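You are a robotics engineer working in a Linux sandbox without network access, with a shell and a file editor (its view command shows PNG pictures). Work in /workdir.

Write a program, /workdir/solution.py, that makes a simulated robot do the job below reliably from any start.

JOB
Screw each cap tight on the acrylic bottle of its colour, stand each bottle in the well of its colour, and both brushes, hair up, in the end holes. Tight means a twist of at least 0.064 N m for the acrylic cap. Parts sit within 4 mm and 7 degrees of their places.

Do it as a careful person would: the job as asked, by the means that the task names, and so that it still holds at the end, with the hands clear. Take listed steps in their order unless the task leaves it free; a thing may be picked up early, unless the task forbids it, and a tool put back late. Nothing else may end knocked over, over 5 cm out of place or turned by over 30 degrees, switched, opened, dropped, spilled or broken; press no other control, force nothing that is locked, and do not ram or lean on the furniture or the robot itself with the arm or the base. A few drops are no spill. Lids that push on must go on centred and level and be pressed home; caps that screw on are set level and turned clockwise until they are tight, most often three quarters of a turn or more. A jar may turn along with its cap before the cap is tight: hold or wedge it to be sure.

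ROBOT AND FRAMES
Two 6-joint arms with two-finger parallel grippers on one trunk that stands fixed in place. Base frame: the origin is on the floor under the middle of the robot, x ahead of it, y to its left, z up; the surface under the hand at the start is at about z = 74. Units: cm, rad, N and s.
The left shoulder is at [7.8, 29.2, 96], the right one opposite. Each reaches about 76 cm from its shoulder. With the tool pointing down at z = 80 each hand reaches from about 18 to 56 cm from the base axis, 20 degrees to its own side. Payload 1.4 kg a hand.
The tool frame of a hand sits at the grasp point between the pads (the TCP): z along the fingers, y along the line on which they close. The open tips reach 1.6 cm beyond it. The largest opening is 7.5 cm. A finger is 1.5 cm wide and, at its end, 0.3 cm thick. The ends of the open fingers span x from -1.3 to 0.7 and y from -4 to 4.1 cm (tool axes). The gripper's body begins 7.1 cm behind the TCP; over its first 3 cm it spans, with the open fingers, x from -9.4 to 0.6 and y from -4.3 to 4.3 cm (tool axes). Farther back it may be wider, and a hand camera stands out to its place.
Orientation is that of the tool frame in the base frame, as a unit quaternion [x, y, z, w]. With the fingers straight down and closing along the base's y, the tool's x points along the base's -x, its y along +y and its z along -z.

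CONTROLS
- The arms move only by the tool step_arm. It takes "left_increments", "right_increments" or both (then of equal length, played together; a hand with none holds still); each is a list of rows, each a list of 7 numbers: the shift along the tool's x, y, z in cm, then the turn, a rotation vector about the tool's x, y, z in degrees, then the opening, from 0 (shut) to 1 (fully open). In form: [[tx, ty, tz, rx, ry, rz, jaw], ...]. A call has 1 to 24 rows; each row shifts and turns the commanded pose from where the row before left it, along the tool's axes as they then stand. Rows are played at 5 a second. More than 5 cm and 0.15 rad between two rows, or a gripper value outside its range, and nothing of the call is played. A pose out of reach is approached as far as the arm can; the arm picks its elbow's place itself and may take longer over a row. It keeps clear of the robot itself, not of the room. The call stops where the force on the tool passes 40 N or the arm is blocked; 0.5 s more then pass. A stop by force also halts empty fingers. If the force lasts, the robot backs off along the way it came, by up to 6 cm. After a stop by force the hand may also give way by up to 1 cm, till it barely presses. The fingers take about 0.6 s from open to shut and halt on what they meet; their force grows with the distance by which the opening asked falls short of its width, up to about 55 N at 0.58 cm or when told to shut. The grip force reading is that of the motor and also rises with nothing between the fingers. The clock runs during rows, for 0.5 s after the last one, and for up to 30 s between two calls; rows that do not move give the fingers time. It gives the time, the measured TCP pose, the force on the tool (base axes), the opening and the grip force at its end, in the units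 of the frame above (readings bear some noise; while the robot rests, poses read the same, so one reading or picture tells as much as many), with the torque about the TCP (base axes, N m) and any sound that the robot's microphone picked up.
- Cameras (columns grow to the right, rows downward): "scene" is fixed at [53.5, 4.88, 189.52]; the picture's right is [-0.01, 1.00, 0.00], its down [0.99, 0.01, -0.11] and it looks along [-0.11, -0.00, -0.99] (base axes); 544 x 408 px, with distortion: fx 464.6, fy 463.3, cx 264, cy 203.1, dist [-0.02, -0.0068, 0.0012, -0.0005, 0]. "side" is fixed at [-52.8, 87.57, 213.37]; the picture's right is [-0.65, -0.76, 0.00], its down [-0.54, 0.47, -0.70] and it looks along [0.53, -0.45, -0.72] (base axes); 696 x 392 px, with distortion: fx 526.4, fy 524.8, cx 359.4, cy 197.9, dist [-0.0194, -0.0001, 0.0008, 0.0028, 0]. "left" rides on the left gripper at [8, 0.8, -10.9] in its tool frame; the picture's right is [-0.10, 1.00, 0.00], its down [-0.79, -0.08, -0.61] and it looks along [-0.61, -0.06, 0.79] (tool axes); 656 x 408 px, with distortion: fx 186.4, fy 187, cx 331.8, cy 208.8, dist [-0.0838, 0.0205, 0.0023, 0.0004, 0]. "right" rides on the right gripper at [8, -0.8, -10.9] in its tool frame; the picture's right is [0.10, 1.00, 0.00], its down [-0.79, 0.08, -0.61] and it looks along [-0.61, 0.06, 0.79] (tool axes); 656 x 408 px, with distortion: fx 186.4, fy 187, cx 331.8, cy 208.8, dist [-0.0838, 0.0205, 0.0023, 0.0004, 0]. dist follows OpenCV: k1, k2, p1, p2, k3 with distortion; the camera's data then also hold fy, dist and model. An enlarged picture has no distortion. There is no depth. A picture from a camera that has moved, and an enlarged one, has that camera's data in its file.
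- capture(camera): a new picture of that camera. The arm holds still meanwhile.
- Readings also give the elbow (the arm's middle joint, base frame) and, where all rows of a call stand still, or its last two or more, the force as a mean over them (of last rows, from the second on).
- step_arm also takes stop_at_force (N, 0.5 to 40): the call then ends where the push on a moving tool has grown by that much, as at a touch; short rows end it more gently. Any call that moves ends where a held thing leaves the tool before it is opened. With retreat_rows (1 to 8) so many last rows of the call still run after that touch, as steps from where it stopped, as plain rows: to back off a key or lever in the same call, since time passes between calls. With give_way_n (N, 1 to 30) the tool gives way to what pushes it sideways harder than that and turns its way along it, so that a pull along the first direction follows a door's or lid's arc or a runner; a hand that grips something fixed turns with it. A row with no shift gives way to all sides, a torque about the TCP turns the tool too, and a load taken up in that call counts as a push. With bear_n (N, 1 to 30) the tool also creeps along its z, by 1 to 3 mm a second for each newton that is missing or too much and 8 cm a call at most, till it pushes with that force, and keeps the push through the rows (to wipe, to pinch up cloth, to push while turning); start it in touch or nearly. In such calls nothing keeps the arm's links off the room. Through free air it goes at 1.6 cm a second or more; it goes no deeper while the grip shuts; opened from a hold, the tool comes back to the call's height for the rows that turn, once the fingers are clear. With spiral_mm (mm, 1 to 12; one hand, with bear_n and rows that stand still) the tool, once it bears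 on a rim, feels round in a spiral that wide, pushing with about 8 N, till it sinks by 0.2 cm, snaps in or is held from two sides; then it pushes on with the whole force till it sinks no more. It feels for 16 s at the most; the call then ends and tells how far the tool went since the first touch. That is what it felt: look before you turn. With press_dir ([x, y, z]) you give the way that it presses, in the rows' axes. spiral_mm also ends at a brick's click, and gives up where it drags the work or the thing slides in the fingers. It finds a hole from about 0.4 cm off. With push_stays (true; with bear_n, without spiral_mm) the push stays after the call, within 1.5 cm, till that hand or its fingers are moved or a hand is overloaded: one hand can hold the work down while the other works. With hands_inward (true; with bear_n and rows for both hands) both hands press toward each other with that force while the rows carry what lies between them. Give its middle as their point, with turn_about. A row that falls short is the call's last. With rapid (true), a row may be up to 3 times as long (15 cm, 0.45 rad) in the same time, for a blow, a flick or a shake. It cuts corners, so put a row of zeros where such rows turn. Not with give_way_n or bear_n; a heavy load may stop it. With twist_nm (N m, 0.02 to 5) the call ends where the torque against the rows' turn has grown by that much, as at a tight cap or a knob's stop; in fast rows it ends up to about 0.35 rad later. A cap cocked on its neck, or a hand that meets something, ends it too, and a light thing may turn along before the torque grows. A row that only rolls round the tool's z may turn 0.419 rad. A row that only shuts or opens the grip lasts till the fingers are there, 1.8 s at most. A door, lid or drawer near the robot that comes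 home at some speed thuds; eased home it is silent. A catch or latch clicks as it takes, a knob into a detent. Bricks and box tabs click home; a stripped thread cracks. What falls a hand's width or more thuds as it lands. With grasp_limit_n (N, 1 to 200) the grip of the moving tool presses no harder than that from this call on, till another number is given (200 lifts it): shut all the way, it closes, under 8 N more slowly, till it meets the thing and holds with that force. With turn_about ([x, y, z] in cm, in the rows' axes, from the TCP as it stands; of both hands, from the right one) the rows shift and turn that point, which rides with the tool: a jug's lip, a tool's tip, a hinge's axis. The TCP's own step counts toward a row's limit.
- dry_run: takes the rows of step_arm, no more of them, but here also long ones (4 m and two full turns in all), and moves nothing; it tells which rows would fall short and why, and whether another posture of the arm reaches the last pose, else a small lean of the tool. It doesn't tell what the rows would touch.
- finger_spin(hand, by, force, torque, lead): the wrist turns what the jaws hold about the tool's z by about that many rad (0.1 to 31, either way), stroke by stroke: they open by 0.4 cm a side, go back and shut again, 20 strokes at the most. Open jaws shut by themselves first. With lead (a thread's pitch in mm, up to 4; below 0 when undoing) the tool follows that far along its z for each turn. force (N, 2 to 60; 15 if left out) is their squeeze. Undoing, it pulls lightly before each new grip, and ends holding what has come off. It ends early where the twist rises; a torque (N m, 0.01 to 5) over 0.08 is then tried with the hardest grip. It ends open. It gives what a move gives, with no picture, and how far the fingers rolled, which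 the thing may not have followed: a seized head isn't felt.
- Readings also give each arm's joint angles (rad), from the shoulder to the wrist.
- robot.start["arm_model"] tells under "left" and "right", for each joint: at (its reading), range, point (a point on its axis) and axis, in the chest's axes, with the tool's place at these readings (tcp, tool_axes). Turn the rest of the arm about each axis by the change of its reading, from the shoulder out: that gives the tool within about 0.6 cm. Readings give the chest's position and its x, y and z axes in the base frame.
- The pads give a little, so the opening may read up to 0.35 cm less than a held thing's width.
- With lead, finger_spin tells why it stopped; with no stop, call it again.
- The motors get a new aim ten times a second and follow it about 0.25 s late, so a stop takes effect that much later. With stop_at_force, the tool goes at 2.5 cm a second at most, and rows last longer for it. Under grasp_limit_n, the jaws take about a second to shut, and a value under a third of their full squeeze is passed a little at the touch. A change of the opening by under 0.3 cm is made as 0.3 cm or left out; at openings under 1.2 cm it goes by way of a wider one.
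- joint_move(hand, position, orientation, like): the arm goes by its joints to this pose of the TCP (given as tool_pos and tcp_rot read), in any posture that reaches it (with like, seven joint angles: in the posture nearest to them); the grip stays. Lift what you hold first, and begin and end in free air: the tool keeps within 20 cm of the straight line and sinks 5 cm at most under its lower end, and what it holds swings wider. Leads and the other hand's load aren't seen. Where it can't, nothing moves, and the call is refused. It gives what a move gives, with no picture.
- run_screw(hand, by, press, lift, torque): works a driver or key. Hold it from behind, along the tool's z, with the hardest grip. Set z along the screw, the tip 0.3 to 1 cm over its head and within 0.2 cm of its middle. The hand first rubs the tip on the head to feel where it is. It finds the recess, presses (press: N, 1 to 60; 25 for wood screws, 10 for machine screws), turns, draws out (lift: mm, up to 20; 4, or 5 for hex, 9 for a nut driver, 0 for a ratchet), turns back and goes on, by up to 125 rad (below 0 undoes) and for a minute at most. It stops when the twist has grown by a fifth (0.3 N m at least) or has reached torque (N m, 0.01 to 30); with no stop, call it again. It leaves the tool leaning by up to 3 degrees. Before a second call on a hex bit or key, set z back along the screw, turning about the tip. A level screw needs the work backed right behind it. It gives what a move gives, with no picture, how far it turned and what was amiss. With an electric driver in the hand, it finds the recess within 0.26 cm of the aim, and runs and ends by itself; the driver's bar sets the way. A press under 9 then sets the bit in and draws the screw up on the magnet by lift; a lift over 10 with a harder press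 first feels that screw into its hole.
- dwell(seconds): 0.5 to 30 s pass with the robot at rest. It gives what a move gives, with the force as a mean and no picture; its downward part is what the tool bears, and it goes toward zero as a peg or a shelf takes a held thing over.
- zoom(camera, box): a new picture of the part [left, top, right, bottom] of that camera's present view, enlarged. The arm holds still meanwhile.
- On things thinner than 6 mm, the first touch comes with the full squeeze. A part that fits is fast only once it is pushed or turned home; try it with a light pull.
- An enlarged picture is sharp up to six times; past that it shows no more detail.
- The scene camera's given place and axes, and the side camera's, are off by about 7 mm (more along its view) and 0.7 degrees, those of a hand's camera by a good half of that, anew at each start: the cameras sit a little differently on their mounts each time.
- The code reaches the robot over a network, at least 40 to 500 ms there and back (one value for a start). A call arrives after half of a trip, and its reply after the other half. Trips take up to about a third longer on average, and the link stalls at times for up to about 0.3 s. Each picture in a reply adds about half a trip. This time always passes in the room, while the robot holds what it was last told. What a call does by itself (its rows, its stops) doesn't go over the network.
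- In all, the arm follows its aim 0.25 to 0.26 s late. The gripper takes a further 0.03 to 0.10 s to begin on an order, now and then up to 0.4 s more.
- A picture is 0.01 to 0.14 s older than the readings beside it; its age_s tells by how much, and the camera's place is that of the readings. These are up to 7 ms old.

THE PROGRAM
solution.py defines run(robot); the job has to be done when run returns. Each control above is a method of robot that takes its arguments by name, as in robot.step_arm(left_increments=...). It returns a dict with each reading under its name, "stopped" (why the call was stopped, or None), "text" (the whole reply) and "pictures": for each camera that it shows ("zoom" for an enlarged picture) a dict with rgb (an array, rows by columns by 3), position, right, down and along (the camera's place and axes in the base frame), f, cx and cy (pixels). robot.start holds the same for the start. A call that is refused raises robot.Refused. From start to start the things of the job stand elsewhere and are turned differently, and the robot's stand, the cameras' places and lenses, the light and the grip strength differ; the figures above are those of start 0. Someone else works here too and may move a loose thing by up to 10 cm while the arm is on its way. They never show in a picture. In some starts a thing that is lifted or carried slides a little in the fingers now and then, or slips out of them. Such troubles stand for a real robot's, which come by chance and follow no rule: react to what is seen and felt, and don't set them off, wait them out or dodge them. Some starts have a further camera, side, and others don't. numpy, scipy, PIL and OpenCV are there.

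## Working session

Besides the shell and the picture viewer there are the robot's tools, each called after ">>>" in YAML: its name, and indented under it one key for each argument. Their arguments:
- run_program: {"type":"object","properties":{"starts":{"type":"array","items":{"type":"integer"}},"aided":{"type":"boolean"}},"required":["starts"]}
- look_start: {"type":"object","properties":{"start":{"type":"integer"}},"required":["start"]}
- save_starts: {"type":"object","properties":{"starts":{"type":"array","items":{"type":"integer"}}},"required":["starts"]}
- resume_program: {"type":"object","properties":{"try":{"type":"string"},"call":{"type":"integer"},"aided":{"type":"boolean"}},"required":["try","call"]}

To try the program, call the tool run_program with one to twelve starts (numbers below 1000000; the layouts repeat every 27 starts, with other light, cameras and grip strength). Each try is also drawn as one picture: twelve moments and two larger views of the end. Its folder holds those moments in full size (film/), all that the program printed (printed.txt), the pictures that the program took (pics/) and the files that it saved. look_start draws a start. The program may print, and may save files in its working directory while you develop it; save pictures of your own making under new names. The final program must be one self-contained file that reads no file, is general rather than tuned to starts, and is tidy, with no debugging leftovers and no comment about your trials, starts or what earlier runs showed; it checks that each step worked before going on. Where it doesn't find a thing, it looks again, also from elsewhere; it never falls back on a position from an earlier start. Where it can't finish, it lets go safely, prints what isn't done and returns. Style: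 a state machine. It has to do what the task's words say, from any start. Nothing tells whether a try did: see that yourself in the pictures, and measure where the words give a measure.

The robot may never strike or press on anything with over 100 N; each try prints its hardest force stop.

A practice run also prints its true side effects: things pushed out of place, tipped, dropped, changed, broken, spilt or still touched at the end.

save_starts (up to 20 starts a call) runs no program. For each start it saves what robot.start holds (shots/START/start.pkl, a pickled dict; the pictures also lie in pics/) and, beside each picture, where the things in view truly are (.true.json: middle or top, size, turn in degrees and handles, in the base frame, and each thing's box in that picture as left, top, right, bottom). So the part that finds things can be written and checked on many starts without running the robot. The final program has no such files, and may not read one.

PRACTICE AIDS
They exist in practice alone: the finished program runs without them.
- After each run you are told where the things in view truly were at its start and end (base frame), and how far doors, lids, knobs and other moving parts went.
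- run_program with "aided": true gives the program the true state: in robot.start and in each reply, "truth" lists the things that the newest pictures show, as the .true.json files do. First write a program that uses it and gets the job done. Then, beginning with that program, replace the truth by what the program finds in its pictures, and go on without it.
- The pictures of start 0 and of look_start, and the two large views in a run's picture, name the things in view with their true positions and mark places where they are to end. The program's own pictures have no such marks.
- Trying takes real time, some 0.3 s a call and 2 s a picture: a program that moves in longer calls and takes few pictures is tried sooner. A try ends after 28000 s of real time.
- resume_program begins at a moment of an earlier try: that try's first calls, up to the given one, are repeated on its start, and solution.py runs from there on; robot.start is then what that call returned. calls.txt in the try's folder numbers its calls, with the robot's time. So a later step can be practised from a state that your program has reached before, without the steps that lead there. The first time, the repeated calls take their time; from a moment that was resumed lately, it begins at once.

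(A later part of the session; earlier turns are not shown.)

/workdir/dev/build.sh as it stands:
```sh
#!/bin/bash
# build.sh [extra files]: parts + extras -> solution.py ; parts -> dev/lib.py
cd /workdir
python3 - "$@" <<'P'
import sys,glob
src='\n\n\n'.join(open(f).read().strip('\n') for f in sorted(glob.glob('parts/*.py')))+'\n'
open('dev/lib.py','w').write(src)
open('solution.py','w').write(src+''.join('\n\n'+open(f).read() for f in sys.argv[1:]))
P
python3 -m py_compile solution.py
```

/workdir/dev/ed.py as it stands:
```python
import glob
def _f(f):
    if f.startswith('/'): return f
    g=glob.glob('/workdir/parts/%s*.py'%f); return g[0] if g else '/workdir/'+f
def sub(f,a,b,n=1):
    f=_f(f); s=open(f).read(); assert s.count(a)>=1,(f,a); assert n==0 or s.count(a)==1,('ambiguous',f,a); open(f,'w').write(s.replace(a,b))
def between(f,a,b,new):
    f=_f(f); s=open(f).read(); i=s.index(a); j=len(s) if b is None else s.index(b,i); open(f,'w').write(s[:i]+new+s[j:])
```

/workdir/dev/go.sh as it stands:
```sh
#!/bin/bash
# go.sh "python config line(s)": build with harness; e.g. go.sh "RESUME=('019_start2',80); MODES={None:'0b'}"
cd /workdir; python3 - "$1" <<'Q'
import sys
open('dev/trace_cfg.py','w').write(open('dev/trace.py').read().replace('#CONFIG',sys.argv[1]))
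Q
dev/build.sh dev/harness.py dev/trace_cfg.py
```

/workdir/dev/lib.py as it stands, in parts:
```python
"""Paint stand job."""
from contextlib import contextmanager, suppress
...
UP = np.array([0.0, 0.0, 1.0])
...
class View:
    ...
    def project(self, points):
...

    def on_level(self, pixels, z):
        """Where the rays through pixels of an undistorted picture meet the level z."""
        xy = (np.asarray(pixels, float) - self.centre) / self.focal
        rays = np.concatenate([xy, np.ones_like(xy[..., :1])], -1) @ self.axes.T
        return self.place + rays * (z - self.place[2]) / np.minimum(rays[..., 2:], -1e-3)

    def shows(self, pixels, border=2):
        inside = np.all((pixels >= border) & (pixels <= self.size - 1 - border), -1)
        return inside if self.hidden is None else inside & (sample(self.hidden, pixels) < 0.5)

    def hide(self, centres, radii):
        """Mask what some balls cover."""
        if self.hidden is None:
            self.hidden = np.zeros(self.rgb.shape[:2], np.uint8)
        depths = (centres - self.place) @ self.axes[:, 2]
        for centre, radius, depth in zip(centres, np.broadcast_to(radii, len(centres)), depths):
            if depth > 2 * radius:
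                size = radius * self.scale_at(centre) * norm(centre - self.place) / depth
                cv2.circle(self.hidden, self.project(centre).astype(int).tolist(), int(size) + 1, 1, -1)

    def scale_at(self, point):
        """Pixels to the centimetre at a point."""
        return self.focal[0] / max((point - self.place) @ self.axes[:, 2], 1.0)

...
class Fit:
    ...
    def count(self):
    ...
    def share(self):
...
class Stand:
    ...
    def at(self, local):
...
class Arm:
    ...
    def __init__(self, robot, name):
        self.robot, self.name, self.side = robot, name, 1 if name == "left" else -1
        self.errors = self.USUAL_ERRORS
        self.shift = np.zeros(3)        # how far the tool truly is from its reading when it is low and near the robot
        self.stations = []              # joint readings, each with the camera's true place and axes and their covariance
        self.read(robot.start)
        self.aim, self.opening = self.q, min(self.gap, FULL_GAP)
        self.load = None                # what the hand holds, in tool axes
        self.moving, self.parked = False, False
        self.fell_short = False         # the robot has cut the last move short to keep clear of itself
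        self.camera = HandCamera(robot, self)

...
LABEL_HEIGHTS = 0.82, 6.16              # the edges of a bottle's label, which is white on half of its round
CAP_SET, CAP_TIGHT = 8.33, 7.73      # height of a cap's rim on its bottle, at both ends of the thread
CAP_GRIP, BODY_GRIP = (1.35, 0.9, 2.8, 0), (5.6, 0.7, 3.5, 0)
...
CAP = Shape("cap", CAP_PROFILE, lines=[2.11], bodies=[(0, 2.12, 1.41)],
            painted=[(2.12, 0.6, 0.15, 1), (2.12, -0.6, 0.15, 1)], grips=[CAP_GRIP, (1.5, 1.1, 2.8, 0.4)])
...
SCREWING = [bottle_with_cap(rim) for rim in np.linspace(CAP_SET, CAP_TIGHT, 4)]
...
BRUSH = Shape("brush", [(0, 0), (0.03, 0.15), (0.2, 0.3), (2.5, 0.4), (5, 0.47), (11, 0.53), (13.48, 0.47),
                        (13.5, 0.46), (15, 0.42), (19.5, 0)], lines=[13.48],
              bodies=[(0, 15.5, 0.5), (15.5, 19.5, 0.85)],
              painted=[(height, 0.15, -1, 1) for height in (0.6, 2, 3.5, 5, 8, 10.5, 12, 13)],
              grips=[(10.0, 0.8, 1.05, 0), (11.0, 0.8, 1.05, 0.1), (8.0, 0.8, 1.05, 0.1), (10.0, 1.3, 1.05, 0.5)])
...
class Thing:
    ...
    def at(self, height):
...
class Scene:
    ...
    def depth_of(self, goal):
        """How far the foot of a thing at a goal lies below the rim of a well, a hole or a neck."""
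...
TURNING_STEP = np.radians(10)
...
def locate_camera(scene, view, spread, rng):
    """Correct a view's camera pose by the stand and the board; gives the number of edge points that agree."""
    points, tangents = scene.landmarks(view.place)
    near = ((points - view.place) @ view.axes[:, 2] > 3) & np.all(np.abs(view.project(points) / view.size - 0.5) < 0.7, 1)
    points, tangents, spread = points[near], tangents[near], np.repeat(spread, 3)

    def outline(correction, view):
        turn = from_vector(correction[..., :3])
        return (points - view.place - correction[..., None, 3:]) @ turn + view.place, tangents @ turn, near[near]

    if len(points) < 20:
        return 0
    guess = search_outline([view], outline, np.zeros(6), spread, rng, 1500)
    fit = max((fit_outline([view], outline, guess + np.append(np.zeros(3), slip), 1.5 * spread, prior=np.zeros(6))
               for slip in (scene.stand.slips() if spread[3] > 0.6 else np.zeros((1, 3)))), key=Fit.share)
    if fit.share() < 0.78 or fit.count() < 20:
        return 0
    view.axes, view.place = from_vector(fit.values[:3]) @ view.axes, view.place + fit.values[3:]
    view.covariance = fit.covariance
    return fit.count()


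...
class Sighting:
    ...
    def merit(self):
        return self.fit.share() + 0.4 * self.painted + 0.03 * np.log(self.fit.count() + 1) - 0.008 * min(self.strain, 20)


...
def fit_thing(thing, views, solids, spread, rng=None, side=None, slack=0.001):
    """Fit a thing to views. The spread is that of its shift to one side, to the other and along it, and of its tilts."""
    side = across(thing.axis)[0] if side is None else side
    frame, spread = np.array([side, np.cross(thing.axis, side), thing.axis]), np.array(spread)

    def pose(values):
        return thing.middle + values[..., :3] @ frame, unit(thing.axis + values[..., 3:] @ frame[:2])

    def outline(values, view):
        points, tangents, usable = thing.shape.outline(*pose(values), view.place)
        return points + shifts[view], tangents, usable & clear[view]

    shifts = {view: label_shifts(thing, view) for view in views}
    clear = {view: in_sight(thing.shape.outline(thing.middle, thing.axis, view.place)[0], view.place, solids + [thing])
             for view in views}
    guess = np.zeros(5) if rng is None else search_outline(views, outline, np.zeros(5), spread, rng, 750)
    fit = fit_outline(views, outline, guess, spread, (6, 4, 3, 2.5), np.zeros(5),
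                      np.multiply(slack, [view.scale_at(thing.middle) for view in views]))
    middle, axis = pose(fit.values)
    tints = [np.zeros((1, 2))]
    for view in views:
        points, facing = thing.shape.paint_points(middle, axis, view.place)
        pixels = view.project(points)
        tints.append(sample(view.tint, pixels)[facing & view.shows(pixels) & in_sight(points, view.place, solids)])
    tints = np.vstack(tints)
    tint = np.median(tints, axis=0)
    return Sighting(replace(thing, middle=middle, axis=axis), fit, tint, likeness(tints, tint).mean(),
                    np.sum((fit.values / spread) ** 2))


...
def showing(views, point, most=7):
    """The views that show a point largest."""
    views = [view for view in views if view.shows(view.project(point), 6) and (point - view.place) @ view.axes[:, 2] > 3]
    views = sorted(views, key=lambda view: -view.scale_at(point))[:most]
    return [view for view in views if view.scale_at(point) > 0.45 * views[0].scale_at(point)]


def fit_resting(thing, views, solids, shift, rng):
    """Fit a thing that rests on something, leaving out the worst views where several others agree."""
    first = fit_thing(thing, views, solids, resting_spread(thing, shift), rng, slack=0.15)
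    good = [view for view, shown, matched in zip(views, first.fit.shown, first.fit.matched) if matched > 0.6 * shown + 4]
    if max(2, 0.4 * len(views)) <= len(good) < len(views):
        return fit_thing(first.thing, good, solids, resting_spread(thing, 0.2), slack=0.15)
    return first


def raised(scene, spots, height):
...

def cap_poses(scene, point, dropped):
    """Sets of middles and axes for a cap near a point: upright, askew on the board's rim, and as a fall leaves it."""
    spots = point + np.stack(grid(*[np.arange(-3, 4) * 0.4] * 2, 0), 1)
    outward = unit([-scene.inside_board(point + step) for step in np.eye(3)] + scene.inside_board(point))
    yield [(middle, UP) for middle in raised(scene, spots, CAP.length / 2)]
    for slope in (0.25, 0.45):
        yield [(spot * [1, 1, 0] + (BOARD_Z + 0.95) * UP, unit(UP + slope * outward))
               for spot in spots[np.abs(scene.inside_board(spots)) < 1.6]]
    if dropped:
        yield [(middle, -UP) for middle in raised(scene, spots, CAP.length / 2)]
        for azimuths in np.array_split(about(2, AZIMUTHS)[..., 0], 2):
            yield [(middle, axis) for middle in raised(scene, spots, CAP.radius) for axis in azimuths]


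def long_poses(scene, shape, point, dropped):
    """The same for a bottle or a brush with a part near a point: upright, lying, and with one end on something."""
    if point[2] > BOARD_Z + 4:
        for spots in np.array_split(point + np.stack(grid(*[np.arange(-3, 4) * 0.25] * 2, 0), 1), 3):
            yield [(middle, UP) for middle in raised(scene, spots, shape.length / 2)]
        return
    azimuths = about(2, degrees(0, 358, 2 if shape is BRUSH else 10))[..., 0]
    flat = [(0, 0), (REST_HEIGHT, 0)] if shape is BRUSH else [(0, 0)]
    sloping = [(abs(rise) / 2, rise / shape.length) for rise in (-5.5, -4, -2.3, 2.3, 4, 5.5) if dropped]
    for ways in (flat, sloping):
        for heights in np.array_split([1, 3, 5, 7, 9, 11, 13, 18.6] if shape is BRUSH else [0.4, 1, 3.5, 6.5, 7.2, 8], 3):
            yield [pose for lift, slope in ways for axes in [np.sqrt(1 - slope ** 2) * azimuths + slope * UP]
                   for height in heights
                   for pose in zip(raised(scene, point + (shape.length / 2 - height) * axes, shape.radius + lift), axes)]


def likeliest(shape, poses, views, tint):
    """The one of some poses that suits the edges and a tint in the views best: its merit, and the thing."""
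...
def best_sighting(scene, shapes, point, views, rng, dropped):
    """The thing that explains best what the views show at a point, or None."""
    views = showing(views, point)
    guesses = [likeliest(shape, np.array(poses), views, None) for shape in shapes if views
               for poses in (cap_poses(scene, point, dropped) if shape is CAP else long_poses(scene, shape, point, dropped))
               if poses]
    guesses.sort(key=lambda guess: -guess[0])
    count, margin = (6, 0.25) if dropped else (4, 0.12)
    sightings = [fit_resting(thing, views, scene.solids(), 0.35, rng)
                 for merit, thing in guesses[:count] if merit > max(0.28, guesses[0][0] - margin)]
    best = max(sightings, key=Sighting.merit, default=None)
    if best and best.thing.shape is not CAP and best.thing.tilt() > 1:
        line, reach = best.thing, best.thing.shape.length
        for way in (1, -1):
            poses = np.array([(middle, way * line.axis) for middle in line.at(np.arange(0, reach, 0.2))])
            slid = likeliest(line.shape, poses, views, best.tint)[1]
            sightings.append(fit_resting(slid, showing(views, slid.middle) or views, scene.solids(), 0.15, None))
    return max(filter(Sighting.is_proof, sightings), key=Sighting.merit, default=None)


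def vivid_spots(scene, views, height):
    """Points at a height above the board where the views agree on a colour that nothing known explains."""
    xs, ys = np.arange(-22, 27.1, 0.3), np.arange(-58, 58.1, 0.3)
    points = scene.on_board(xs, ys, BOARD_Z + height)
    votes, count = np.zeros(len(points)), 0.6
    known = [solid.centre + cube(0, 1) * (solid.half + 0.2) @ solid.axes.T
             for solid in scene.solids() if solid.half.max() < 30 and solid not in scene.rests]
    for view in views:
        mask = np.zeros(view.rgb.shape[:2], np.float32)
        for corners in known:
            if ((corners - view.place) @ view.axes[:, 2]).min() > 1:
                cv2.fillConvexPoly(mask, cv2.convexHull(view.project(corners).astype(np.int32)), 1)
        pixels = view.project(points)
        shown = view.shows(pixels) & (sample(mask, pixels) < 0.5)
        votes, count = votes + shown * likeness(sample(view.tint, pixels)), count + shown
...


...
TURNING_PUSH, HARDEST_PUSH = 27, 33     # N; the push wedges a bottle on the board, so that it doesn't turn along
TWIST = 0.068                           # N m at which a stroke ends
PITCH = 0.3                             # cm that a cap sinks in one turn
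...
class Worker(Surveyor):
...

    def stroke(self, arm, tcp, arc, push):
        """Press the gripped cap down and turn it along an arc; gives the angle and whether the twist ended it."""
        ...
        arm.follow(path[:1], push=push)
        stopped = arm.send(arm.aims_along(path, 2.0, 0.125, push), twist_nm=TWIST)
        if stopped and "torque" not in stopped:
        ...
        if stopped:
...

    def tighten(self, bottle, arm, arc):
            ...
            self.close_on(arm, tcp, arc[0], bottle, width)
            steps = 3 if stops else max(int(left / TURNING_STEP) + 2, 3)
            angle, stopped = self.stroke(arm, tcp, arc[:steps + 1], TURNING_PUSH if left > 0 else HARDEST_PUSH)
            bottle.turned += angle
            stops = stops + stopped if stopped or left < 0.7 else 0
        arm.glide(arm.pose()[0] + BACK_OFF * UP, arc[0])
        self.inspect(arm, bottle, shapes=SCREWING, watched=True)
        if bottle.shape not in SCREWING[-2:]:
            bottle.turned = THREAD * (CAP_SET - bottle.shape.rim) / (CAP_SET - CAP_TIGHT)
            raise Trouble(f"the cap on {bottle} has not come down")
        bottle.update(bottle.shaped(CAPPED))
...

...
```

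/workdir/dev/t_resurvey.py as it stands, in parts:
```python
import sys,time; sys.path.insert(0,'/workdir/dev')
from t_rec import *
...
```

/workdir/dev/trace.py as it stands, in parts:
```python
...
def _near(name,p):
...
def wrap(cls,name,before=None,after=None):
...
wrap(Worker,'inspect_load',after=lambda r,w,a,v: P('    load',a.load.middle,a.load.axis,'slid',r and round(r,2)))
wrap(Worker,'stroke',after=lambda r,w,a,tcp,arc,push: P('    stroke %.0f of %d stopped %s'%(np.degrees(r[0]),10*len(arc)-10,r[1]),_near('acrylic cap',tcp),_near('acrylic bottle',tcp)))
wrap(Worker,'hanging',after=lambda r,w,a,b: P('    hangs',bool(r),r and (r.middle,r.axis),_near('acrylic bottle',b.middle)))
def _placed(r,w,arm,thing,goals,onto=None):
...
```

```bash
cd /workdir; cat > /tmp/e1.py <<'P'
import sys; sys.path.insert(0,'/workdir/dev')
from ed import *
sub('00','"""Paint stand job."""','''"""Screws five caps onto their paint bottles, and puts the bottles and two brushes into the stand.

The stand, whose shape is known, serves as the landmark for all cameras and for calibrating the arms. Things are
found by fitting their outlines and colours to pictures, and are measured anew before and after each step. One hand
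works while the other one, parked at the side, watches. `Job`, at the end of the file, is the state machine.

Lengths are in cm, angles in rad and forces in N; places are in the base frame unless said otherwise.
"""''')
between('20','    def on_level(','    def shows(','')
sub('40',"        self.stations = []              # joint readings, each with the camera's true place and axes and their covariance",
 "        self.stations = []              # joint readings, each with the camera's true pose and its covariance")
sub('80','''    near = ((points - view.place) @ view.axes[:, 2] > 3) & np.all(np.abs(view.project(points) / view.size - 0.5) < 0.7, 1)
''','''    near = (view.depth_of(points) > 3) & np.all(np.abs(view.project(points) / view.size - 0.5) < 0.7, 1)
''')
sub('20','''    def shows(self''','''    def depth_of(self, points):
        return (points - self.place) @ self.axes[:, 2]

    def shows(self''')
sub('20','''        depths = (centres - self.place) @ self.axes[:, 2]
        for centre, radius, depth in zip(centres, np.broadcast_to(radii, len(centres)), depths):''','''        for centre, radius, depth in zip(centres, np.broadcast_to(radii, len(centres)), self.depth_of(centres)):''')
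sub('20','max((point - self.place) @ self.axes[:, 2], 1.0)','max(self.depth_of(point), 1.0)')
sub('80','view.shows(view.project(point), 6) and (point - view.place) @ view.axes[:, 2] > 3]','view.shows(view.project(point), 6) and view.depth_of(point) > 3]')
sub('80','if ((corners - view.place) @ view.axes[:, 2]).min() > 1:','if view.depth_of(corners).min() > 1:')
sub('80','''        return self.fit.share() + 0.4 * self.painted + 0.03 * np.log(self.fit.count() + 1) - 0.008 * min(self.strain, 20)''',
'''        evidence = self.fit.share() + 0.4 * self.painted + 0.03 * np.log(self.fit.count() + 1)
        return evidence - 0.008 * min(self.strain, 20)''')
sub('80','''    """Fit a thing to views. The spread is that of its shift to one side, to the other and along it, and of its tilts."""''',
'''    """Fit a thing to views. The spread is that of its two shifts sideways, of the one along it, and of its tilts."""''')
sub('80','''    good = [view for view, shown, matched in zip(views, first.fit.shown, first.fit.matched) if matched > 0.6 * shown + 4]''',
'''    good = [view for view, agrees in zip(views, first.fit.matched > 0.6 * first.fit.shown + 4) if agrees]''')
sub('80','''    for ways in (flat, sloping):
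        for heights in np.array_split([1, 3, 5, 7, 9, 11, 13, 18.6] if shape is BRUSH else [0.4, 1, 3.5, 6.5, 7.2, 8], 3):
            yield [pose for lift, slope in ways for axes in [np.sqrt(1 - slope ** 2) * azimuths + slope * UP]
                   for height in heights
                   for pose in zip(raised(scene, point + (shape.length / 2 - height) * axes, shape.radius + lift), axes)]''',
'''    coloured = np.array([1, 3, 5, 7, 9, 11, 13, 18.6] if shape is BRUSH else [0.4, 1, 3.5, 6.5, 7.2, 8])
    for ways in (flat, sloping):
        for offsets in np.array_split(shape.length / 2 - coloured, 3):
            yield [pose for lift, slope in ways for axes in [np.sqrt(1 - slope ** 2) * azimuths + slope * UP]
                   for offset in offsets
                   for pose in zip(raised(scene, point + offset * axes, shape.radius + lift), axes)]''')
sub('80','''    guesses = [likeliest(shape, np.array(poses), views, None) for shape in shapes if views
               for poses in (cap_poses(scene, point, dropped) if shape is CAP else long_poses(scene, shape, point, dropped))
               if poses]''','''    guesses = [likeliest(shape, np.array(poses), views, None) for shape in shapes if views
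               for poses in (cap_poses if shape is CAP else long_poses)(scene, shape, point, dropped) if poses]''')
sub('80','def cap_poses(scene, point, dropped):','def cap_poses(scene, shape, point, dropped):')
sub('80','''    yield [(middle, UP) for middle in raised(scene, spots, CAP.length / 2)]''','''    yield [(middle, UP) for middle in raised(scene, spots, shape.length / 2)]''')
sub('80','''raised(scene, spots, CAP.length / 2)]''','''raised(scene, spots, shape.length / 2)]''')
sub('80','''raised(scene, spots, CAP.radius)''','''raised(scene, spots, shape.radius)''')
sub('50',"CAP_SET, CAP_TIGHT = 8.33, 7.73      # height","CAP_SET, CAP_TIGHT = 8.33, 7.73         # height")
# tighten
sub('90',"TWIST = 0.068                           # N m at which a stroke ends","TWIST, LAST_TWIST = 0.068, 0.09         # N m at which a stroke ends: at first, and once the cap is felt to be tight")
sub('90',"def stroke(self, arm, tcp, arc, push):","def stroke(self, arm, tcp, arc, push, twist):")
sub('90',"twist_nm=TWIST)","twist_nm=twist)")
sub('90','''            steps = 3 if stops else max(int(left / TURNING_STEP) + 2, 3)
            angle, stopped = self.stroke(arm, tcp, arc[:steps + 1], TURNING_PUSH if left > 0 else HARDEST_PUSH)
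''','''            steps = 3 if stops else max(int(left / TURNING_STEP) + 2, 3)
            push = HARDEST_PUSH if stops or left <= 0 else TURNING_PUSH
            angle, stopped = self.stroke(arm, tcp, arc[:steps + 1], push, LAST_TWIST if stops else TWIST)
''')
sub('90','''        if bottle.shape not in SCREWING[-2:]:''','''        if not stops or bottle.shape not in SCREWING[-2:]:''')
sub('90','has not come down")','has not come tight")')
sub('dev/trace.py',"after=lambda r,w,a,tcp,arc,push: P('    stroke %.0f of %d stopped %s'","after=lambda r,w,a,tcp,arc,push,tw: P('    stroke %.0f of %d stopped %s'")
sub('dev/trace.py',"wrap(Worker,'hanging'","wrap(Worker,'tighten',after=lambda r,w,b,a,arc: P('    stroke 0 of 0 stopped End',_near('acrylic cap',b.at(8.8)),_near('acrylic bottle',b.middle)))\nwrap(Worker,'hanging'")
P
python3 /tmp/e1.py; dev/build.sh; awk 'length>120 {print FILENAME": "FNR": "length}' parts/*.py; grep -n "cap_poses\|on_level" dev/*.py | grep -v "^dev/lib.py" | head
```

```text
(no output)
```

```bash
cd /workdir; dev/go.sh "MODES={}"; time python3 dev/t_find.py 2>&1 | tail -5
```

```text
11 0.03/0 0.05/0 0.05/0 0.05/1 0.13/0 0.08/0 0.07/0 0.08/0 0.05/0 0.11/0 0.09/0 0.08/1 t11 [-175.  -91.   24.   72.  129.]
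16 0.06/0 0.07/0 0.06/0 0.11/0 0.05/0 0.10/0 0.08/0 0.09/1 0.04/0 0.08/0 0.06/0 0.06/0 t14 [-174.  -92.   23.   71.  130.]
24 0.02/0 0.01/0 0.09/0 0.14/0 0.12/0 0.06/0 0.11/1 0.15/0 0.08/0 0.08/0 0.07/0 0.04/0 t10 [-176.  -92.   27.   75.  129.]
26 0.10/0 0.03/0 0.26/0 0.07/0 0.14/0 0.13/0 0.21/0 0.09/0 0.13/0 0.16/5 0.06/1 0.04/1 t13 [-174.  -91.   23.   72.  129.]
28 0.05/0 0.19/0 0.04/0 0.08/0 0.06/0 0.03/0 0.09/0 0.08/0 0.05/0 0.07/0 0.06/0 0.06/0 t13 [-175.  -92.   23.   72.  130.]
real	2m18.761s
user	2m17.637s
sys	0m1.371s
```

>>> run_program:
  starts: [61,65,81,87,107,85,48,50,51,79,83,70]
  aided: true

```text
start 61: the program ran to its end; ended at 1891 s after 1120 calls; force stops 0; side effects: none; picture: runs/031_start61/film.png
truly, at the start (base frame, cm): acrylic bottle middle [27.4, -16.2, 79.0], turned 179.0 degrees; acrylic bottle middle [57.9, -2.5, 79.0], turned 56.0 degrees; acrylic bottle middle [39.3, -17.8, 79.0], turned 65.0 degrees; acrylic bottle middle [41.2, 20.1, 79.0], turned 76.0 degrees; acrylic bottle middle [36.3, 30.8, 79.0], turned -15.0 degrees; shader brush middle [31.0, -1.7, 76.3], turned -1.0 degrees; shader brush middle [35.8, -1.7, 76.3], turned -1.0 degrees; acrylic cap middle [26.9, 16.4, 75.6], turned 60.0 degrees; acrylic cap middle [57.4, -11.6, 75.6], turned 12.0 degrees; acrylic cap middle [31.7, 23.1, 75.6], turned 55.0 degrees; acrylic cap middle [28.2, -25.5, 75.6], turned 62.0 degrees; acrylic cap middle [36.1, -25.0, 75.6], turned -179.0 degrees; painting board middle [43.0, -2.0, 75.1], turned -90.0 degrees; paint stand middle [47.6, -2.0, 77.9], turned -90.0 degrees
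truly, at the end (base frame, cm): acrylic bottle middle [47.9, 8.7, 79.6], turned -71.0 degrees; acrylic bottle middle [47.9, 3.3, 79.6], turned 150.0 degrees; acrylic bottle middle [48.0, -2.1, 79.6], turned -124.0 degrees; acrylic bottle middle [47.9, -7.4, 79.6], turned 54.0 degrees; acrylic bottle middle [47.9, -13.0, 79.6], turned 13.0 degrees; shader brush middle [47.9, -17.3, 84.9], turned -1.0 degrees; shader brush middle [48.0, 13.2, 84.9], turned -15.0 degrees; acrylic cap middle [47.9, 8.7, 84.0], turned -116.0 degrees; acrylic cap middle [47.9, 3.3, 84.0], turned 135.0 degrees; acrylic cap middle [48.0, -2.1, 84.0], turned -178.0 degrees; acrylic cap middle [47.9, -7.4, 84.0], turned 69.0 degrees; acrylic cap middle [47.9, -13.0, 84.0], turned -31.0 degrees
All caps are tight, and all bottles and brushes stand in their places.
calls 1120 t 1890.6 cpu 131 MB 298

start 65: the program ran to its end; ended at 2105 s after 1118 calls; force stops 0; side effects: none; picture: runs/031_start65/film.png
truly, at the start (base frame, cm): acrylic bottle middle [52.8, -31.8, 79.0], turned -76.0 degrees; acrylic bottle middle [41.0, 24.7, 79.0], turned 90.0 degrees; acrylic bottle middle [43.3, -38.6, 79.0], turned 179.0 degrees; acrylic bottle middle [55.9, 36.5, 79.0], turned 43.0 degrees; acrylic bottle middle [64.7, -8.4, 79.0], turned 48.0 degrees; shader brush middle [41.0, -1.7, 76.3], turned -1.0 degrees; shader brush middle [45.8, -1.7, 76.3], turned -1.0 degrees; acrylic cap middle [50.4, -4.1, 75.6], turned -145.0 degrees; acrylic cap middle [50.9, -38.8, 75.6], turned 0.0 degrees; acrylic cap middle [37.2, 36.1, 75.6], turned 61.0 degrees; acrylic cap middle [43.5, -16.5, 75.6], turned -17.0 degrees; acrylic cap middle [65.5, -31.6, 75.6], turned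 -14.0 degrees; painting board middle [53.0, -2.0, 75.1], turned -90.0 degrees; paint stand middle [57.6, -2.0, 77.9], turned -90.0 degrees
truly, at the end (base frame, cm): acrylic bottle middle [57.8, 8.8, 79.6], turned -59.0 degrees; acrylic bottle middle [57.8, 3.5, 79.6], turned 45.0 degrees; acrylic bottle middle [57.9, -2.1, 79.6], turned -145.0 degrees; acrylic bottle middle [57.8, -7.5, 79.6], turned 47.0 degrees; acrylic bottle middle [57.8, -12.9, 79.6], turned 73.0 degrees; shader brush middle [57.9, 13.2, 84.9], turned -27.0 degrees; shader brush middle [58.0, -17.4, 84.9], turned 30.0 degrees; acrylic cap middle [57.8, 8.8, 84.0], turned -157.0 degrees; acrylic cap middle [57.8, 3.5, 84.0], turned -47.0 degrees; acrylic cap middle [57.9, -2.1, 84.0], turned -53.0 degrees; acrylic cap middle [57.8, -7.5, 84.0], turned -45.0 degrees; acrylic cap middle [57.8, -12.9, 84.0], turned -9.0 degrees
PICK: the cap of well 1 is not to be seen where it should be
All caps are tight, and all bottles and brushes stand in their places.
calls 1118 t 2104.9 cpu 140 MB 301

start 81: the program ran to its end; ended at 2155 s after 1119 calls; force stops 0; side effects: none; picture: runs/031_start81/film.png
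truly, at the start (base frame, cm): acrylic bottle middle [39.0, -31.0, 79.0], turned 178.0 degrees; acrylic bottle middle [55.5, 17.2, 79.0], turned -157.0 degrees; acrylic bottle middle [32.7, -36.3, 79.0], turned 143.0 degrees; acrylic bottle middle [39.6, 49.9, 75.7], turned 176.0 degrees; acrylic bottle middle [47.3, 35.9, 79.0], turned 0.0 degrees; shader brush middle [31.0, 3.3, 76.3], turned -1.0 degrees; shader brush middle [35.8, 3.3, 76.3], turned -1.0 degrees; acrylic cap middle [60.1, 22.9, 75.5], turned 9.0 degrees; acrylic cap middle [34.0, -20.2, 75.6], turned 165.0 degrees; acrylic cap middle [40.3, 18.3, 75.6], turned 125.0 degrees; acrylic cap middle [49.6, -29.9, 75.6], turned 10.0 degrees; acrylic cap middle [54.3, -5.1, 75.6], turned -61.0 degrees; painting board middle [43.0, 3.0, 75.1], turned -90.0 degrees; paint stand middle [47.6, 3.0, 77.9], turned -90.0 degrees
truly, at the end (base frame, cm): acrylic bottle middle [47.9, 13.8, 79.6], turned 129.0 degrees; acrylic bottle middle [47.9, 8.3, 79.6], turned 135.0 degrees; acrylic bottle middle [47.8, 2.9, 79.6], turned -168.0 degrees; acrylic bottle middle [47.9, -2.5, 79.6], turned -170.0 degrees; acrylic bottle middle [48.0, -7.9, 79.6], turned -25.0 degrees; shader brush middle [47.9, -12.4, 84.9], turned 0.0 degrees; shader brush middle [47.9, 18.3, 84.9], turned 0.0 degrees; acrylic cap middle [47.9, 13.8, 84.0], turned -131.0 degrees; acrylic cap middle [47.9, 8.3, 84.0], turned -53.0 degrees; acrylic cap middle [47.8, 2.9, 84.0], turned 9.0 degrees; acrylic cap middle [47.9, -2.5, 84.0], turned -174.0 degrees; acrylic cap middle [48.0, -7.9, 84.0], turned -41.0 degrees
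All caps are tight, and all bottles and brushes stand in their places.
calls 1119 t 2154.9 cpu 146 MB 293

start 87: the program ran to its end; ended at 1665 s after 991 calls; force stops 0; side effects: none; picture: runs/031_start87/film.png
truly, at the start (base frame, cm): acrylic bottle middle [27.0, -5.4, 79.0], turned -63.0 degrees; acrylic bottle middle [31.6, 55.2, 75.7], turned 175.0 degrees; acrylic bottle middle [31.5, -12.6, 79.0], turned -87.0 degrees; acrylic bottle middle [32.6, 34.3, 79.0], turned 108.0 degrees; acrylic bottle middle [48.9, 15.6, 79.0], turned 77.0 degrees; shader brush middle [21.0, 8.3, 76.3], turned -1.0 degrees; shader brush middle [25.8, 8.3, 76.3], turned -1.0 degrees; acrylic cap middle [20.6, 40.0, 75.6], turned -118.0 degrees; acrylic cap middle [17.3, -7.5, 75.6], turned -109.0 degrees; acrylic cap middle [39.4, 39.6, 75.6], turned -145.0 degrees; acrylic cap middle [31.0, -17.3, 75.6], turned 104.0 degrees; acrylic cap middle [24.3, -21.1, 75.6], turned -56.0 degrees; paint stand middle [37.6, 8.0, 77.9], turned -90.0 degrees; painting board middle [33.0, 8.0, 75.1], turned -90.0 degrees; paint stand leaflet middle [67.9, 11.7, 87.3], turned -82.0 degrees
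truly, at the end (base frame, cm): acrylic bottle middle [37.8, 18.6, 79.6], turned -131.0 degrees; acrylic bottle middle [37.9, 13.3, 79.6], turned 4.0 degrees; acrylic bottle middle [37.9, 7.9, 79.6], turned 64.0 degrees; acrylic bottle middle [37.9, 2.5, 79.6], turned 98.0 degrees; acrylic bottle middle [38.0, -2.8, 79.6], turned 67.0 degrees; shader brush middle [38.1, -7.5, 84.9], turned 16.0 degrees; shader brush middle [38.0, 23.5, 84.9], turned -47.0 degrees; acrylic cap middle [37.8, 18.6, 84.0], turned 158.0 degrees; acrylic cap middle [37.9, 13.3, 84.0], turned -166.0 degrees; acrylic cap middle [37.9, 7.9, 84.0], turned 35.0 degrees; acrylic cap middle [37.9, 2.5, 84.0], turned -130.0 degrees; acrylic cap middle [38.0, -2.8, 84.0], turned -66.0 degrees
All caps are tight, and all bottles and brushes stand in their places.
calls 991 t 1664.5 cpu 131 MB 298

start 107: the program ran to its end; ended at 2171 s after 1151 calls; force stops 0; side effects: none; picture: runs/031_start107/film.png
truly, at the start (base frame, cm): acrylic bottle middle [43.6, -27.5, 79.0], turned -93.0 degrees; acrylic bottle middle [50.3, 5.3, 79.0], turned 89.0 degrees; acrylic bottle middle [21.8, -33.0, 79.0], turned -98.0 degrees; acrylic bottle middle [52.2, 21.5, 79.0], turned 31.0 degrees; acrylic bottle middle [60.7, -11.0, 79.0], turned -40.0 degrees; shader brush middle [34.8, -1.9, 76.3], turned -46.0 degrees; shader brush middle [38.2, -5.3, 76.3], turned -46.0 degrees; acrylic cap middle [36.8, 6.1, 75.6], turned -114.0 degrees; acrylic cap middle [19.2, -15.3, 75.6], turned 154.0 degrees; acrylic cap middle [63.9, 9.6, 75.6], turned 166.0 degrees; acrylic cap middle [25.2, -24.6, 75.6], turned 113.0 degrees; acrylic cap middle [41.4, -34.1, 75.6], turned 92.0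 degrees; paint stand middle [46.4, -13.9, 77.9], turned -135.0 degrees; painting board middle [43.1, -10.6, 75.1], turned -135.0 degrees; paint stand leaflet middle [67.1, -28.5, 87.3], turned -136.0 degrees
truly, at the end (base frame, cm): acrylic bottle middle [54.1, -6.5, 79.6], turned -78.0 degrees; acrylic bottle middle [26.8, -39.7, 79.0], turned 90.0 degrees; acrylic bottle middle [46.5, -14.1, 79.6], turned -107.0 degrees; acrylic bottle middle [42.7, -18.0, 79.6], turned -121.0 degrees; acrylic bottle middle [38.9, -21.9, 79.6], turned -100.0 degrees; shader brush middle [57.6, -3.4, 84.9], turned -15.0 degrees; shader brush middle [35.8, -25.0, 84.9], turned -45.0 degrees; acrylic cap middle [54.1, -6.5, 84.0], turned 171.0 degrees; acrylic cap middle [15.0, -23.0, 75.6], turned 151.0 degrees; acrylic cap middle [46.5, -14.1, 84.0], turned 38.0 degrees; acrylic cap middle [42.7, -18.0, 84.0], turned -86.0 degrees; acrylic cap middle [38.9, -21.9, 84.0], turned 62.0 degrees
PICK: the cap of well 4 is not to be seen where it should be
Not done: the cap on the bottle of well 4 is not tight.
Not done: the bottle of well 4 is not in its place.
calls 1151 t 2171.3 cpu 168 MB 299

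start 85: the program ran to its end; ended at 1849 s after 1035 calls; force stops 0; side effects: none; picture: runs/031_start85/film.png
truly, at the start (base frame, cm): acrylic bottle middle [26.4, -21.4, 79.0], turned 47.0 degrees; acrylic bottle middle [51.9, 17.5, 79.0], turned -150.0 degrees; acrylic bottle middle [27.0, -11.7, 79.0], turned -90.0 degrees; acrylic bottle middle [31.0, 33.4, 79.0], turned -74.0 degrees; acrylic bottle middle [51.4, 36.2, 79.0], turned -113.0 degrees; shader brush middle [26.0, 8.3, 76.3], turned -1.0 degrees; shader brush middle [30.8, 8.3, 76.3], turned -1.0 degrees; acrylic cap middle [55.0, 26.3, 75.5], turned -22.0 degrees; acrylic cap middle [20.5, -18.6, 75.4], turned -142.0 degrees; acrylic cap middle [30.6, 43.2, 75.6], turned 78.0 degrees; acrylic cap middle [35.5, -13.6, 75.6], turned 16.0 degrees; acrylic cap middle [21.0, 8.9, 75.5], turned -61.0 degrees; painting board middle [38.0, 8.0, 75.1], turned -90.0 degrees; paint stand middle [42.6, 8.0, 77.9], turned -90.0 degrees; paint stand leaflet middle [69.7, -1.3, 87.3], turned -99.0 degrees
truly, at the end (base frame, cm): acrylic bottle middle [42.8, 18.7, 79.6], turned 166.0 degrees; acrylic bottle middle [43.0, 13.4, 79.6], turned -170.0 degrees; acrylic bottle middle [42.9, 7.9, 79.6], turned -120.0 degrees; acrylic bottle middle [42.9, 2.5, 79.6], turned -101.0 degrees; acrylic bottle middle [42.8, -2.8, 79.6], turned 167.0 degrees; shader brush middle [42.9, 23.3, 84.9], turned -30.0 degrees; shader brush middle [42.9, -7.4, 84.9], turned 0.0 degrees; acrylic cap middle [42.8, 18.7, 84.0], turned 59.0 degrees; acrylic cap middle [43.0, 13.4, 84.0], turned -135.0 degrees; acrylic cap middle [42.9, 7.9, 84.0], turned -147.0 degrees; acrylic cap middle [42.9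, 2.5, 84.0], turned 49.0 degrees; acrylic cap middle [42.8, -2.8, 84.0], turned -100.0 degrees
All caps are tight, and all bottles and brushes stand in their places.
calls 1035 t 1848.7 cpu 133 MB 299

start 48: the program ran to its end; ended at 1878 s after 1073 calls; force stops 0; side effects: none; picture: runs/031_start48/film.png
truly, at the start (base frame, cm): acrylic bottle middle [26.1, -40.9, 79.0], turned -25.0 degrees; acrylic bottle middle [50.1, 0.2, 79.0], turned 5.0 degrees; acrylic bottle middle [35.4, -24.5, 79.0], turned -174.0 degrees; acrylic bottle middle [50.0, 30.0, 79.0], turned 16.0 degrees; acrylic bottle middle [32.5, 45.4, 75.8], turned 177.0 degrees; shader brush middle [26.0, -1.7, 76.3], turned -1.0 degrees; shader brush middle [30.8, -1.7, 76.3], turned -1.0 degrees; acrylic cap middle [53.2, 11.2, 75.6], turned -68.0 degrees; acrylic cap middle [34.9, -41.0, 75.6], turned -2.0 degrees; acrylic cap middle [51.1, 17.3, 75.6], turned 156.0 degrees; acrylic cap middle [21.8, -11.8, 75.6], turned 26.0 degrees; acrylic cap middle [20.2, -35.7, 75.3], turned -169.0 degrees; paint stand middle [42.6, -2.0, 77.9], turned -90.0 degrees; painting board middle [38.0, -2.0, 75.1], turned -90.0 degrees; paint stand leaflet middle [70.3, -12.1, 87.3], turned -78.0 degrees
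truly, at the end (base frame, cm): acrylic bottle middle [42.9, 8.6, 79.6], turned -14.0 degrees; acrylic bottle middle [42.9, 3.4, 79.6], turned 117.0 degrees; acrylic bottle middle [42.8, -2.1, 79.6], turned -163.0 degrees; acrylic bottle middle [42.8, -7.5, 79.6], turned -76.0 degrees; acrylic bottle middle [43.0, -12.7, 79.6], turned 103.0 degrees; shader brush middle [43.1, -17.5, 84.9], turned -15.0 degrees; shader brush middle [42.8, 13.2, 84.9], turned -44.0 degrees; acrylic cap middle [42.9, 8.6, 84.0], turned -178.0 degrees; acrylic cap middle [42.9, 3.4, 84.0], turned 154.0 degrees; acrylic cap middle [42.8, -2.1, 84.0], turned 46.0 degrees; acrylic cap middle [42.8, -7.5, 84.0], turned 22.0 degrees; acrylic cap middle [43.0, -12.7, 84.0], turned 89.0 degrees
All caps are tight, and all bottles and brushes stand in their places.
calls 1073 t 1878.0 cpu 121 MB 297

start 50: the program ran to its end; ended at 1843 s after 1074 calls; force stops 0; side effects: none; picture: runs/031_start50/film.png
truly, at the start (base frame, cm): acrylic bottle middle [31.1, -46.9, 79.0], turned -164.0 degrees; acrylic bottle middle [36.8, 12.4, 79.0], turned -126.0 degrees; acrylic bottle middle [46.5, -47.6, 79.0], turned 71.0 degrees; acrylic bottle middle [49.5, -1.0, 79.0], turned 37.0 degrees; acrylic bottle middle [26.6, 14.0, 79.0], turned -10.0 degrees; shader brush middle [26.0, -11.7, 76.3], turned -1.0 degrees; shader brush middle [30.8, -11.7, 76.3], turned -1.0 degrees; acrylic cap middle [20.2, 8.0, 75.4], turned 82.0 degrees; acrylic cap middle [24.7, -34.5, 75.6], turned 176.0 degrees; acrylic cap middle [22.0, 19.3, 75.6], turned -79.0 degrees; acrylic cap middle [25.4, -27.7, 75.6], turned 50.0 degrees; acrylic cap middle [49.9, -25.0, 75.6], turned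 -161.0 degrees; painting board middle [38.0, -12.0, 75.1], turned -90.0 degrees; paint stand middle [42.6, -12.0, 77.9], turned -90.0 degrees; paint stand leaflet middle [67.9, -21.2, 87.3], turned -85.0 degrees
truly, at the end (base frame, cm): acrylic bottle middle [42.9, -1.2, 79.6], turned -86.0 degrees; acrylic bottle middle [42.9, -6.6, 79.6], turned -49.0 degrees; acrylic bottle middle [42.9, -11.9, 79.6], turned 96.0 degrees; acrylic bottle middle [42.8, -17.3, 79.6], turned 6.0 degrees; acrylic bottle middle [42.8, -22.9, 79.6], turned -39.0 degrees; shader brush middle [42.9, -27.3, 84.9], turned 91.0 degrees; shader brush middle [42.9, 3.3, 84.9], turned 60.0 degrees; acrylic cap middle [42.9, -1.2, 84.0], turned 176.0 degrees; acrylic cap middle [42.9, -6.6, 84.0], turned -2.0 degrees; acrylic cap middle [42.9, -11.9, 84.0], turned -143.0 degrees; acrylic cap middle [42.8, -17.3, 84.0], turned -64.0 degrees; acrylic cap middle [42.8, -22.9, 84.0], turned 49.0 degrees
PLACE: the right arm was stopped: stopped in row 6 (right hand): the held thing left the tool; the commanded pose is now the measured one
PICK: there is no room for the fingers at the cap of well 5
All caps are tight, and all bottles and brushes stand in their places.
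calls 1074 t 1843.2 cpu 132 MB 300

start 51: the program ran to its end; ended at 2036 s after 1065 calls; force stops 0; side effects: none; picture: runs/031_start51/film.png
truly, at the start (base frame, cm): acrylic bottle middle [26.3, -37.0, 79.0], turned 69.0 degrees; acrylic bottle middle [26.9, 34.8, 79.0], turned -166.0 degrees; acrylic bottle middle [39.4, -41.0, 79.0], turned -66.0 degrees; acrylic bottle middle [25.9, 29.3, 79.0], turned 166.0 degrees; acrylic bottle middle [50.0, 14.0, 79.0], turned 19.0 degrees; shader brush middle [26.0, -1.7, 76.3], turned -1.0 degrees; shader brush middle [30.8, -1.7, 76.3], turned -1.0 degrees; acrylic cap middle [46.2, 35.9, 75.6], turned 44.0 degrees; acrylic cap middle [54.2, -6.7, 75.6], turned 142.0 degrees; acrylic cap middle [20.3, 30.1, 75.4], turned 115.0 degrees; acrylic cap middle [29.7, -42.9, 75.4], turned 128.0 degrees; acrylic cap middle [25.5, -14.7, 75.6], turned -124.0 degrees; paint stand middle [42.6, -2.0, 77.9], turned -90.0 degrees; painting board middle [38.0, -2.0, 75.1], turned -90.0 degrees
truly, at the end (base frame, cm): acrylic bottle middle [42.8, 8.8, 79.6], turned 104.0 degrees; acrylic bottle middle [42.8, 3.4, 79.6], turned -151.0 degrees; acrylic bottle middle [42.9, -2.1, 79.6], turned -27.0 degrees; acrylic bottle middle [42.9, -7.4, 79.6], turned 138.0 degrees; acrylic bottle middle [42.9, -12.9, 79.6], turned -21.0 degrees; shader brush middle [43.0, -17.3, 84.9], turned 0.0 degrees; shader brush middle [42.7, 13.3, 84.9], turned 6.0 degrees; acrylic cap middle [42.8, 8.8, 84.0], turned -147.0 degrees; acrylic cap middle [42.8, 3.4, 84.0], turned -83.0 degrees; acrylic cap middle [42.9, -2.1, 84.0], turned -54.0 degrees; acrylic cap middle [42.9, -7.4, 84.0], turned 15.0 degrees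; acrylic cap middle [42.9, -12.9, 84.0], turned -135.0 degrees
All caps are tight, and all bottles and brushes stand in their places.
calls 1065 t 2035.8 cpu 138 MB 292

start 79: the program ran to its end; ended at 1864 s after 1105 calls; force stops 0; side effects: none; picture: runs/031_start79/film.png
truly, at the start (base frame, cm): acrylic bottle middle [47.6, -20.9, 79.0], turned -178.0 degrees; acrylic bottle middle [22.4, 27.2, 79.0], turned -82.0 degrees; acrylic bottle middle [41.0, -32.7, 79.0], turned -168.0 degrees; acrylic bottle middle [49.5, 5.1, 79.0], turned -127.0 degrees; acrylic bottle middle [22.2, 40.8, 79.0], turned -3.0 degrees; shader brush middle [26.0, 3.3, 76.3], turned -1.0 degrees; shader brush middle [30.8, 3.3, 76.3], turned -1.0 degrees; acrylic cap middle [37.3, 25.4, 75.6], turned -172.0 degrees; acrylic cap middle [40.1, -27.0, 75.6], turned -28.0 degrees; acrylic cap middle [35.8, 34.7, 75.6], turned 177.0 degrees; acrylic cap middle [20.4, -14.3, 75.4], turned -83.0 degrees; acrylic cap middle [36.2, -6.5, 75.6], turned -157.0 degrees; painting board middle [38.0, 3.0, 75.1], turned -90.0 degrees; paint stand middle [42.6, 3.0, 77.9], turned -90.0 degrees; paint stand leaflet middle [68.5, 6.7, 87.3], turned -96.0 degrees
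truly, at the end (base frame, cm): acrylic bottle middle [43.0, 13.8, 79.6], turned 128.0 degrees; acrylic bottle middle [42.9, 8.3, 79.6], turned -56.0 degrees; acrylic bottle middle [42.9, 2.9, 79.6], turned -42.0 degrees; acrylic bottle middle [42.9, -2.5, 79.6], turned -155.0 degrees; acrylic bottle middle [43.0, -7.7, 79.6], turned -70.0 degrees; shader brush middle [43.0, -12.3, 84.9], turned -30.0 degrees; shader brush middle [43.0, 18.3, 84.9], turned -29.0 degrees; acrylic cap middle [43.0, 13.8, 84.0], turned 134.0 degrees; acrylic cap middle [42.9, 8.3, 84.0], turned 12.0 degrees; acrylic cap middle [42.9, 2.9, 84.0], turned -117.0 degrees; acrylic cap middle [42.9, -2.5, 84.0], turned -98.0 degrees; acrylic cap middle [43.0, -7.7, 84.0], turned -45.0 degrees
All caps are tight, and all bottles and brushes stand in their places.
calls 1105 t 1864.4 cpu 129 MB 297

start 83: the program ran to its end; ended at 1857 s after 998 calls; force stops 0; side effects: none; picture: runs/031_start83/film.png
truly, at the start (base frame, cm): acrylic bottle middle [57.5, -4.3, 79.0], turned 109.0 degrees; acrylic bottle middle [40.7, 41.3, 79.0], turned -31.0 degrees; acrylic bottle middle [30.7, -35.0, 79.0], turned -47.0 degrees; acrylic bottle middle [33.7, 27.5, 79.0], turned 140.0 degrees; acrylic bottle middle [50.5, 33.1, 79.0], turned 89.0 degrees; shader brush middle [31.0, 3.3, 76.3], turned -1.0 degrees; shader brush middle [35.8, 3.3, 76.3], turned -1.0 degrees; acrylic cap middle [32.1, -11.0, 75.6], turned -27.0 degrees; acrylic cap middle [39.5, -31.0, 75.6], turned 132.0 degrees; acrylic cap middle [56.4, 19.0, 75.6], turned -172.0 degrees; acrylic cap middle [32.8, -17.4, 75.6], turned 142.0 degrees; acrylic cap middle [41.4, -19.4, 75.6], turned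 103.0 degrees; painting board middle [43.0, 3.0, 75.1], turned -90.0 degrees; paint stand middle [47.6, 3.0, 77.9], turned -90.0 degrees
truly, at the end (base frame, cm): acrylic bottle middle [47.9, 13.8, 79.6], turned 36.0 degrees; acrylic bottle middle [47.9, 8.3, 79.6], turned -20.0 degrees; acrylic bottle middle [47.8, 2.9, 79.6], turned 6.0 degrees; acrylic bottle middle [47.8, -2.4, 79.6], turned 69.0 degrees; acrylic bottle middle [47.9, -7.7, 79.6], turned 32.0 degrees; shader brush middle [48.0, -12.3, 84.9], turned 2.0 degrees; shader brush middle [47.8, 18.3, 84.9], turned 1.0 degrees; acrylic cap middle [47.9, 13.8, 84.0], turned -99.0 degrees; acrylic cap middle [47.9, 8.3, 84.0], turned -141.0 degrees; acrylic cap middle [47.8, 2.9, 84.0], turned 109.0 degrees; acrylic cap middle [47.8, -2.4, 84.0], turned 10.0 degrees; acrylic cap middle [47.9, -7.7, 84.0], turned 107.0 degrees
All caps are tight, and all bottles and brushes stand in their places.
calls 998 t 1856.5 cpu 122 MB 294

start 70: the program ran to its end; ended at 1962 s after 1188 calls; force stops 0; side effects: none; picture: runs/031_start70/film.png
truly, at the start (base frame, cm): acrylic bottle middle [51.1, -53.3, 75.8], turned 1.0 degrees; acrylic bottle middle [62.5, 3.1, 79.0], turned 1.0 degrees; acrylic bottle middle [59.0, -34.2, 79.0], turned -130.0 degrees; acrylic bottle middle [40.9, 17.6, 79.0], turned 171.0 degrees; acrylic bottle middle [62.9, -10.5, 79.0], turned -45.0 degrees; shader brush middle [36.0, -6.7, 76.3], turned -1.0 degrees; shader brush middle [40.8, -6.7, 76.3], turned -1.0 degrees; acrylic cap middle [54.5, 28.9, 75.6], turned -126.0 degrees; acrylic cap middle [37.7, -34.2, 75.6], turned 180.0 degrees; acrylic cap middle [30.7, 13.4, 75.4], turned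 144.0 degrees; acrylic cap middle [30.8, -26.1, 75.4], turned -104.0 degrees; acrylic cap middle [45.0, -26.2, 75.6], turned -74.0 degrees; painting board middle [48.0, -7.0, 75.1], turned -90.0 degrees; paint stand middle [52.6, -7.0, 77.9], turned -90.0 degrees
truly, at the end (base frame, cm): acrylic bottle middle [52.8, 3.7, 79.6], turned -154.0 degrees; acrylic bottle middle [52.9, -1.6, 79.6], turned -24.0 degrees; acrylic bottle middle [53.0, -7.1, 79.6], turned -165.0 degrees; acrylic bottle middle [52.8, -12.5, 79.6], turned -154.0 degrees; acrylic bottle middle [52.8, -17.9, 79.6], turned -69.0 degrees; shader brush middle [52.9, 8.3, 84.9], turned -42.0 degrees; shader brush middle [53.0, -22.3, 84.9], turned 90.0 degrees; acrylic cap middle [52.8, 3.7, 84.0], turned -53.0 degrees; acrylic cap middle [52.9, -1.6, 84.0], turned 170.0 degrees; acrylic cap middle [53.0, -7.1, 84.0], turned -164.0 degrees; acrylic cap middle [52.8, -12.5, 84.0], turned -38.0 degrees; acrylic cap middle [52.8, -17.9, 84.0], turned -114.0 degrees
All caps are tight, and all bottles and brushes stand in their places.
calls 1188 t 1961.9 cpu 149 MB 300
```

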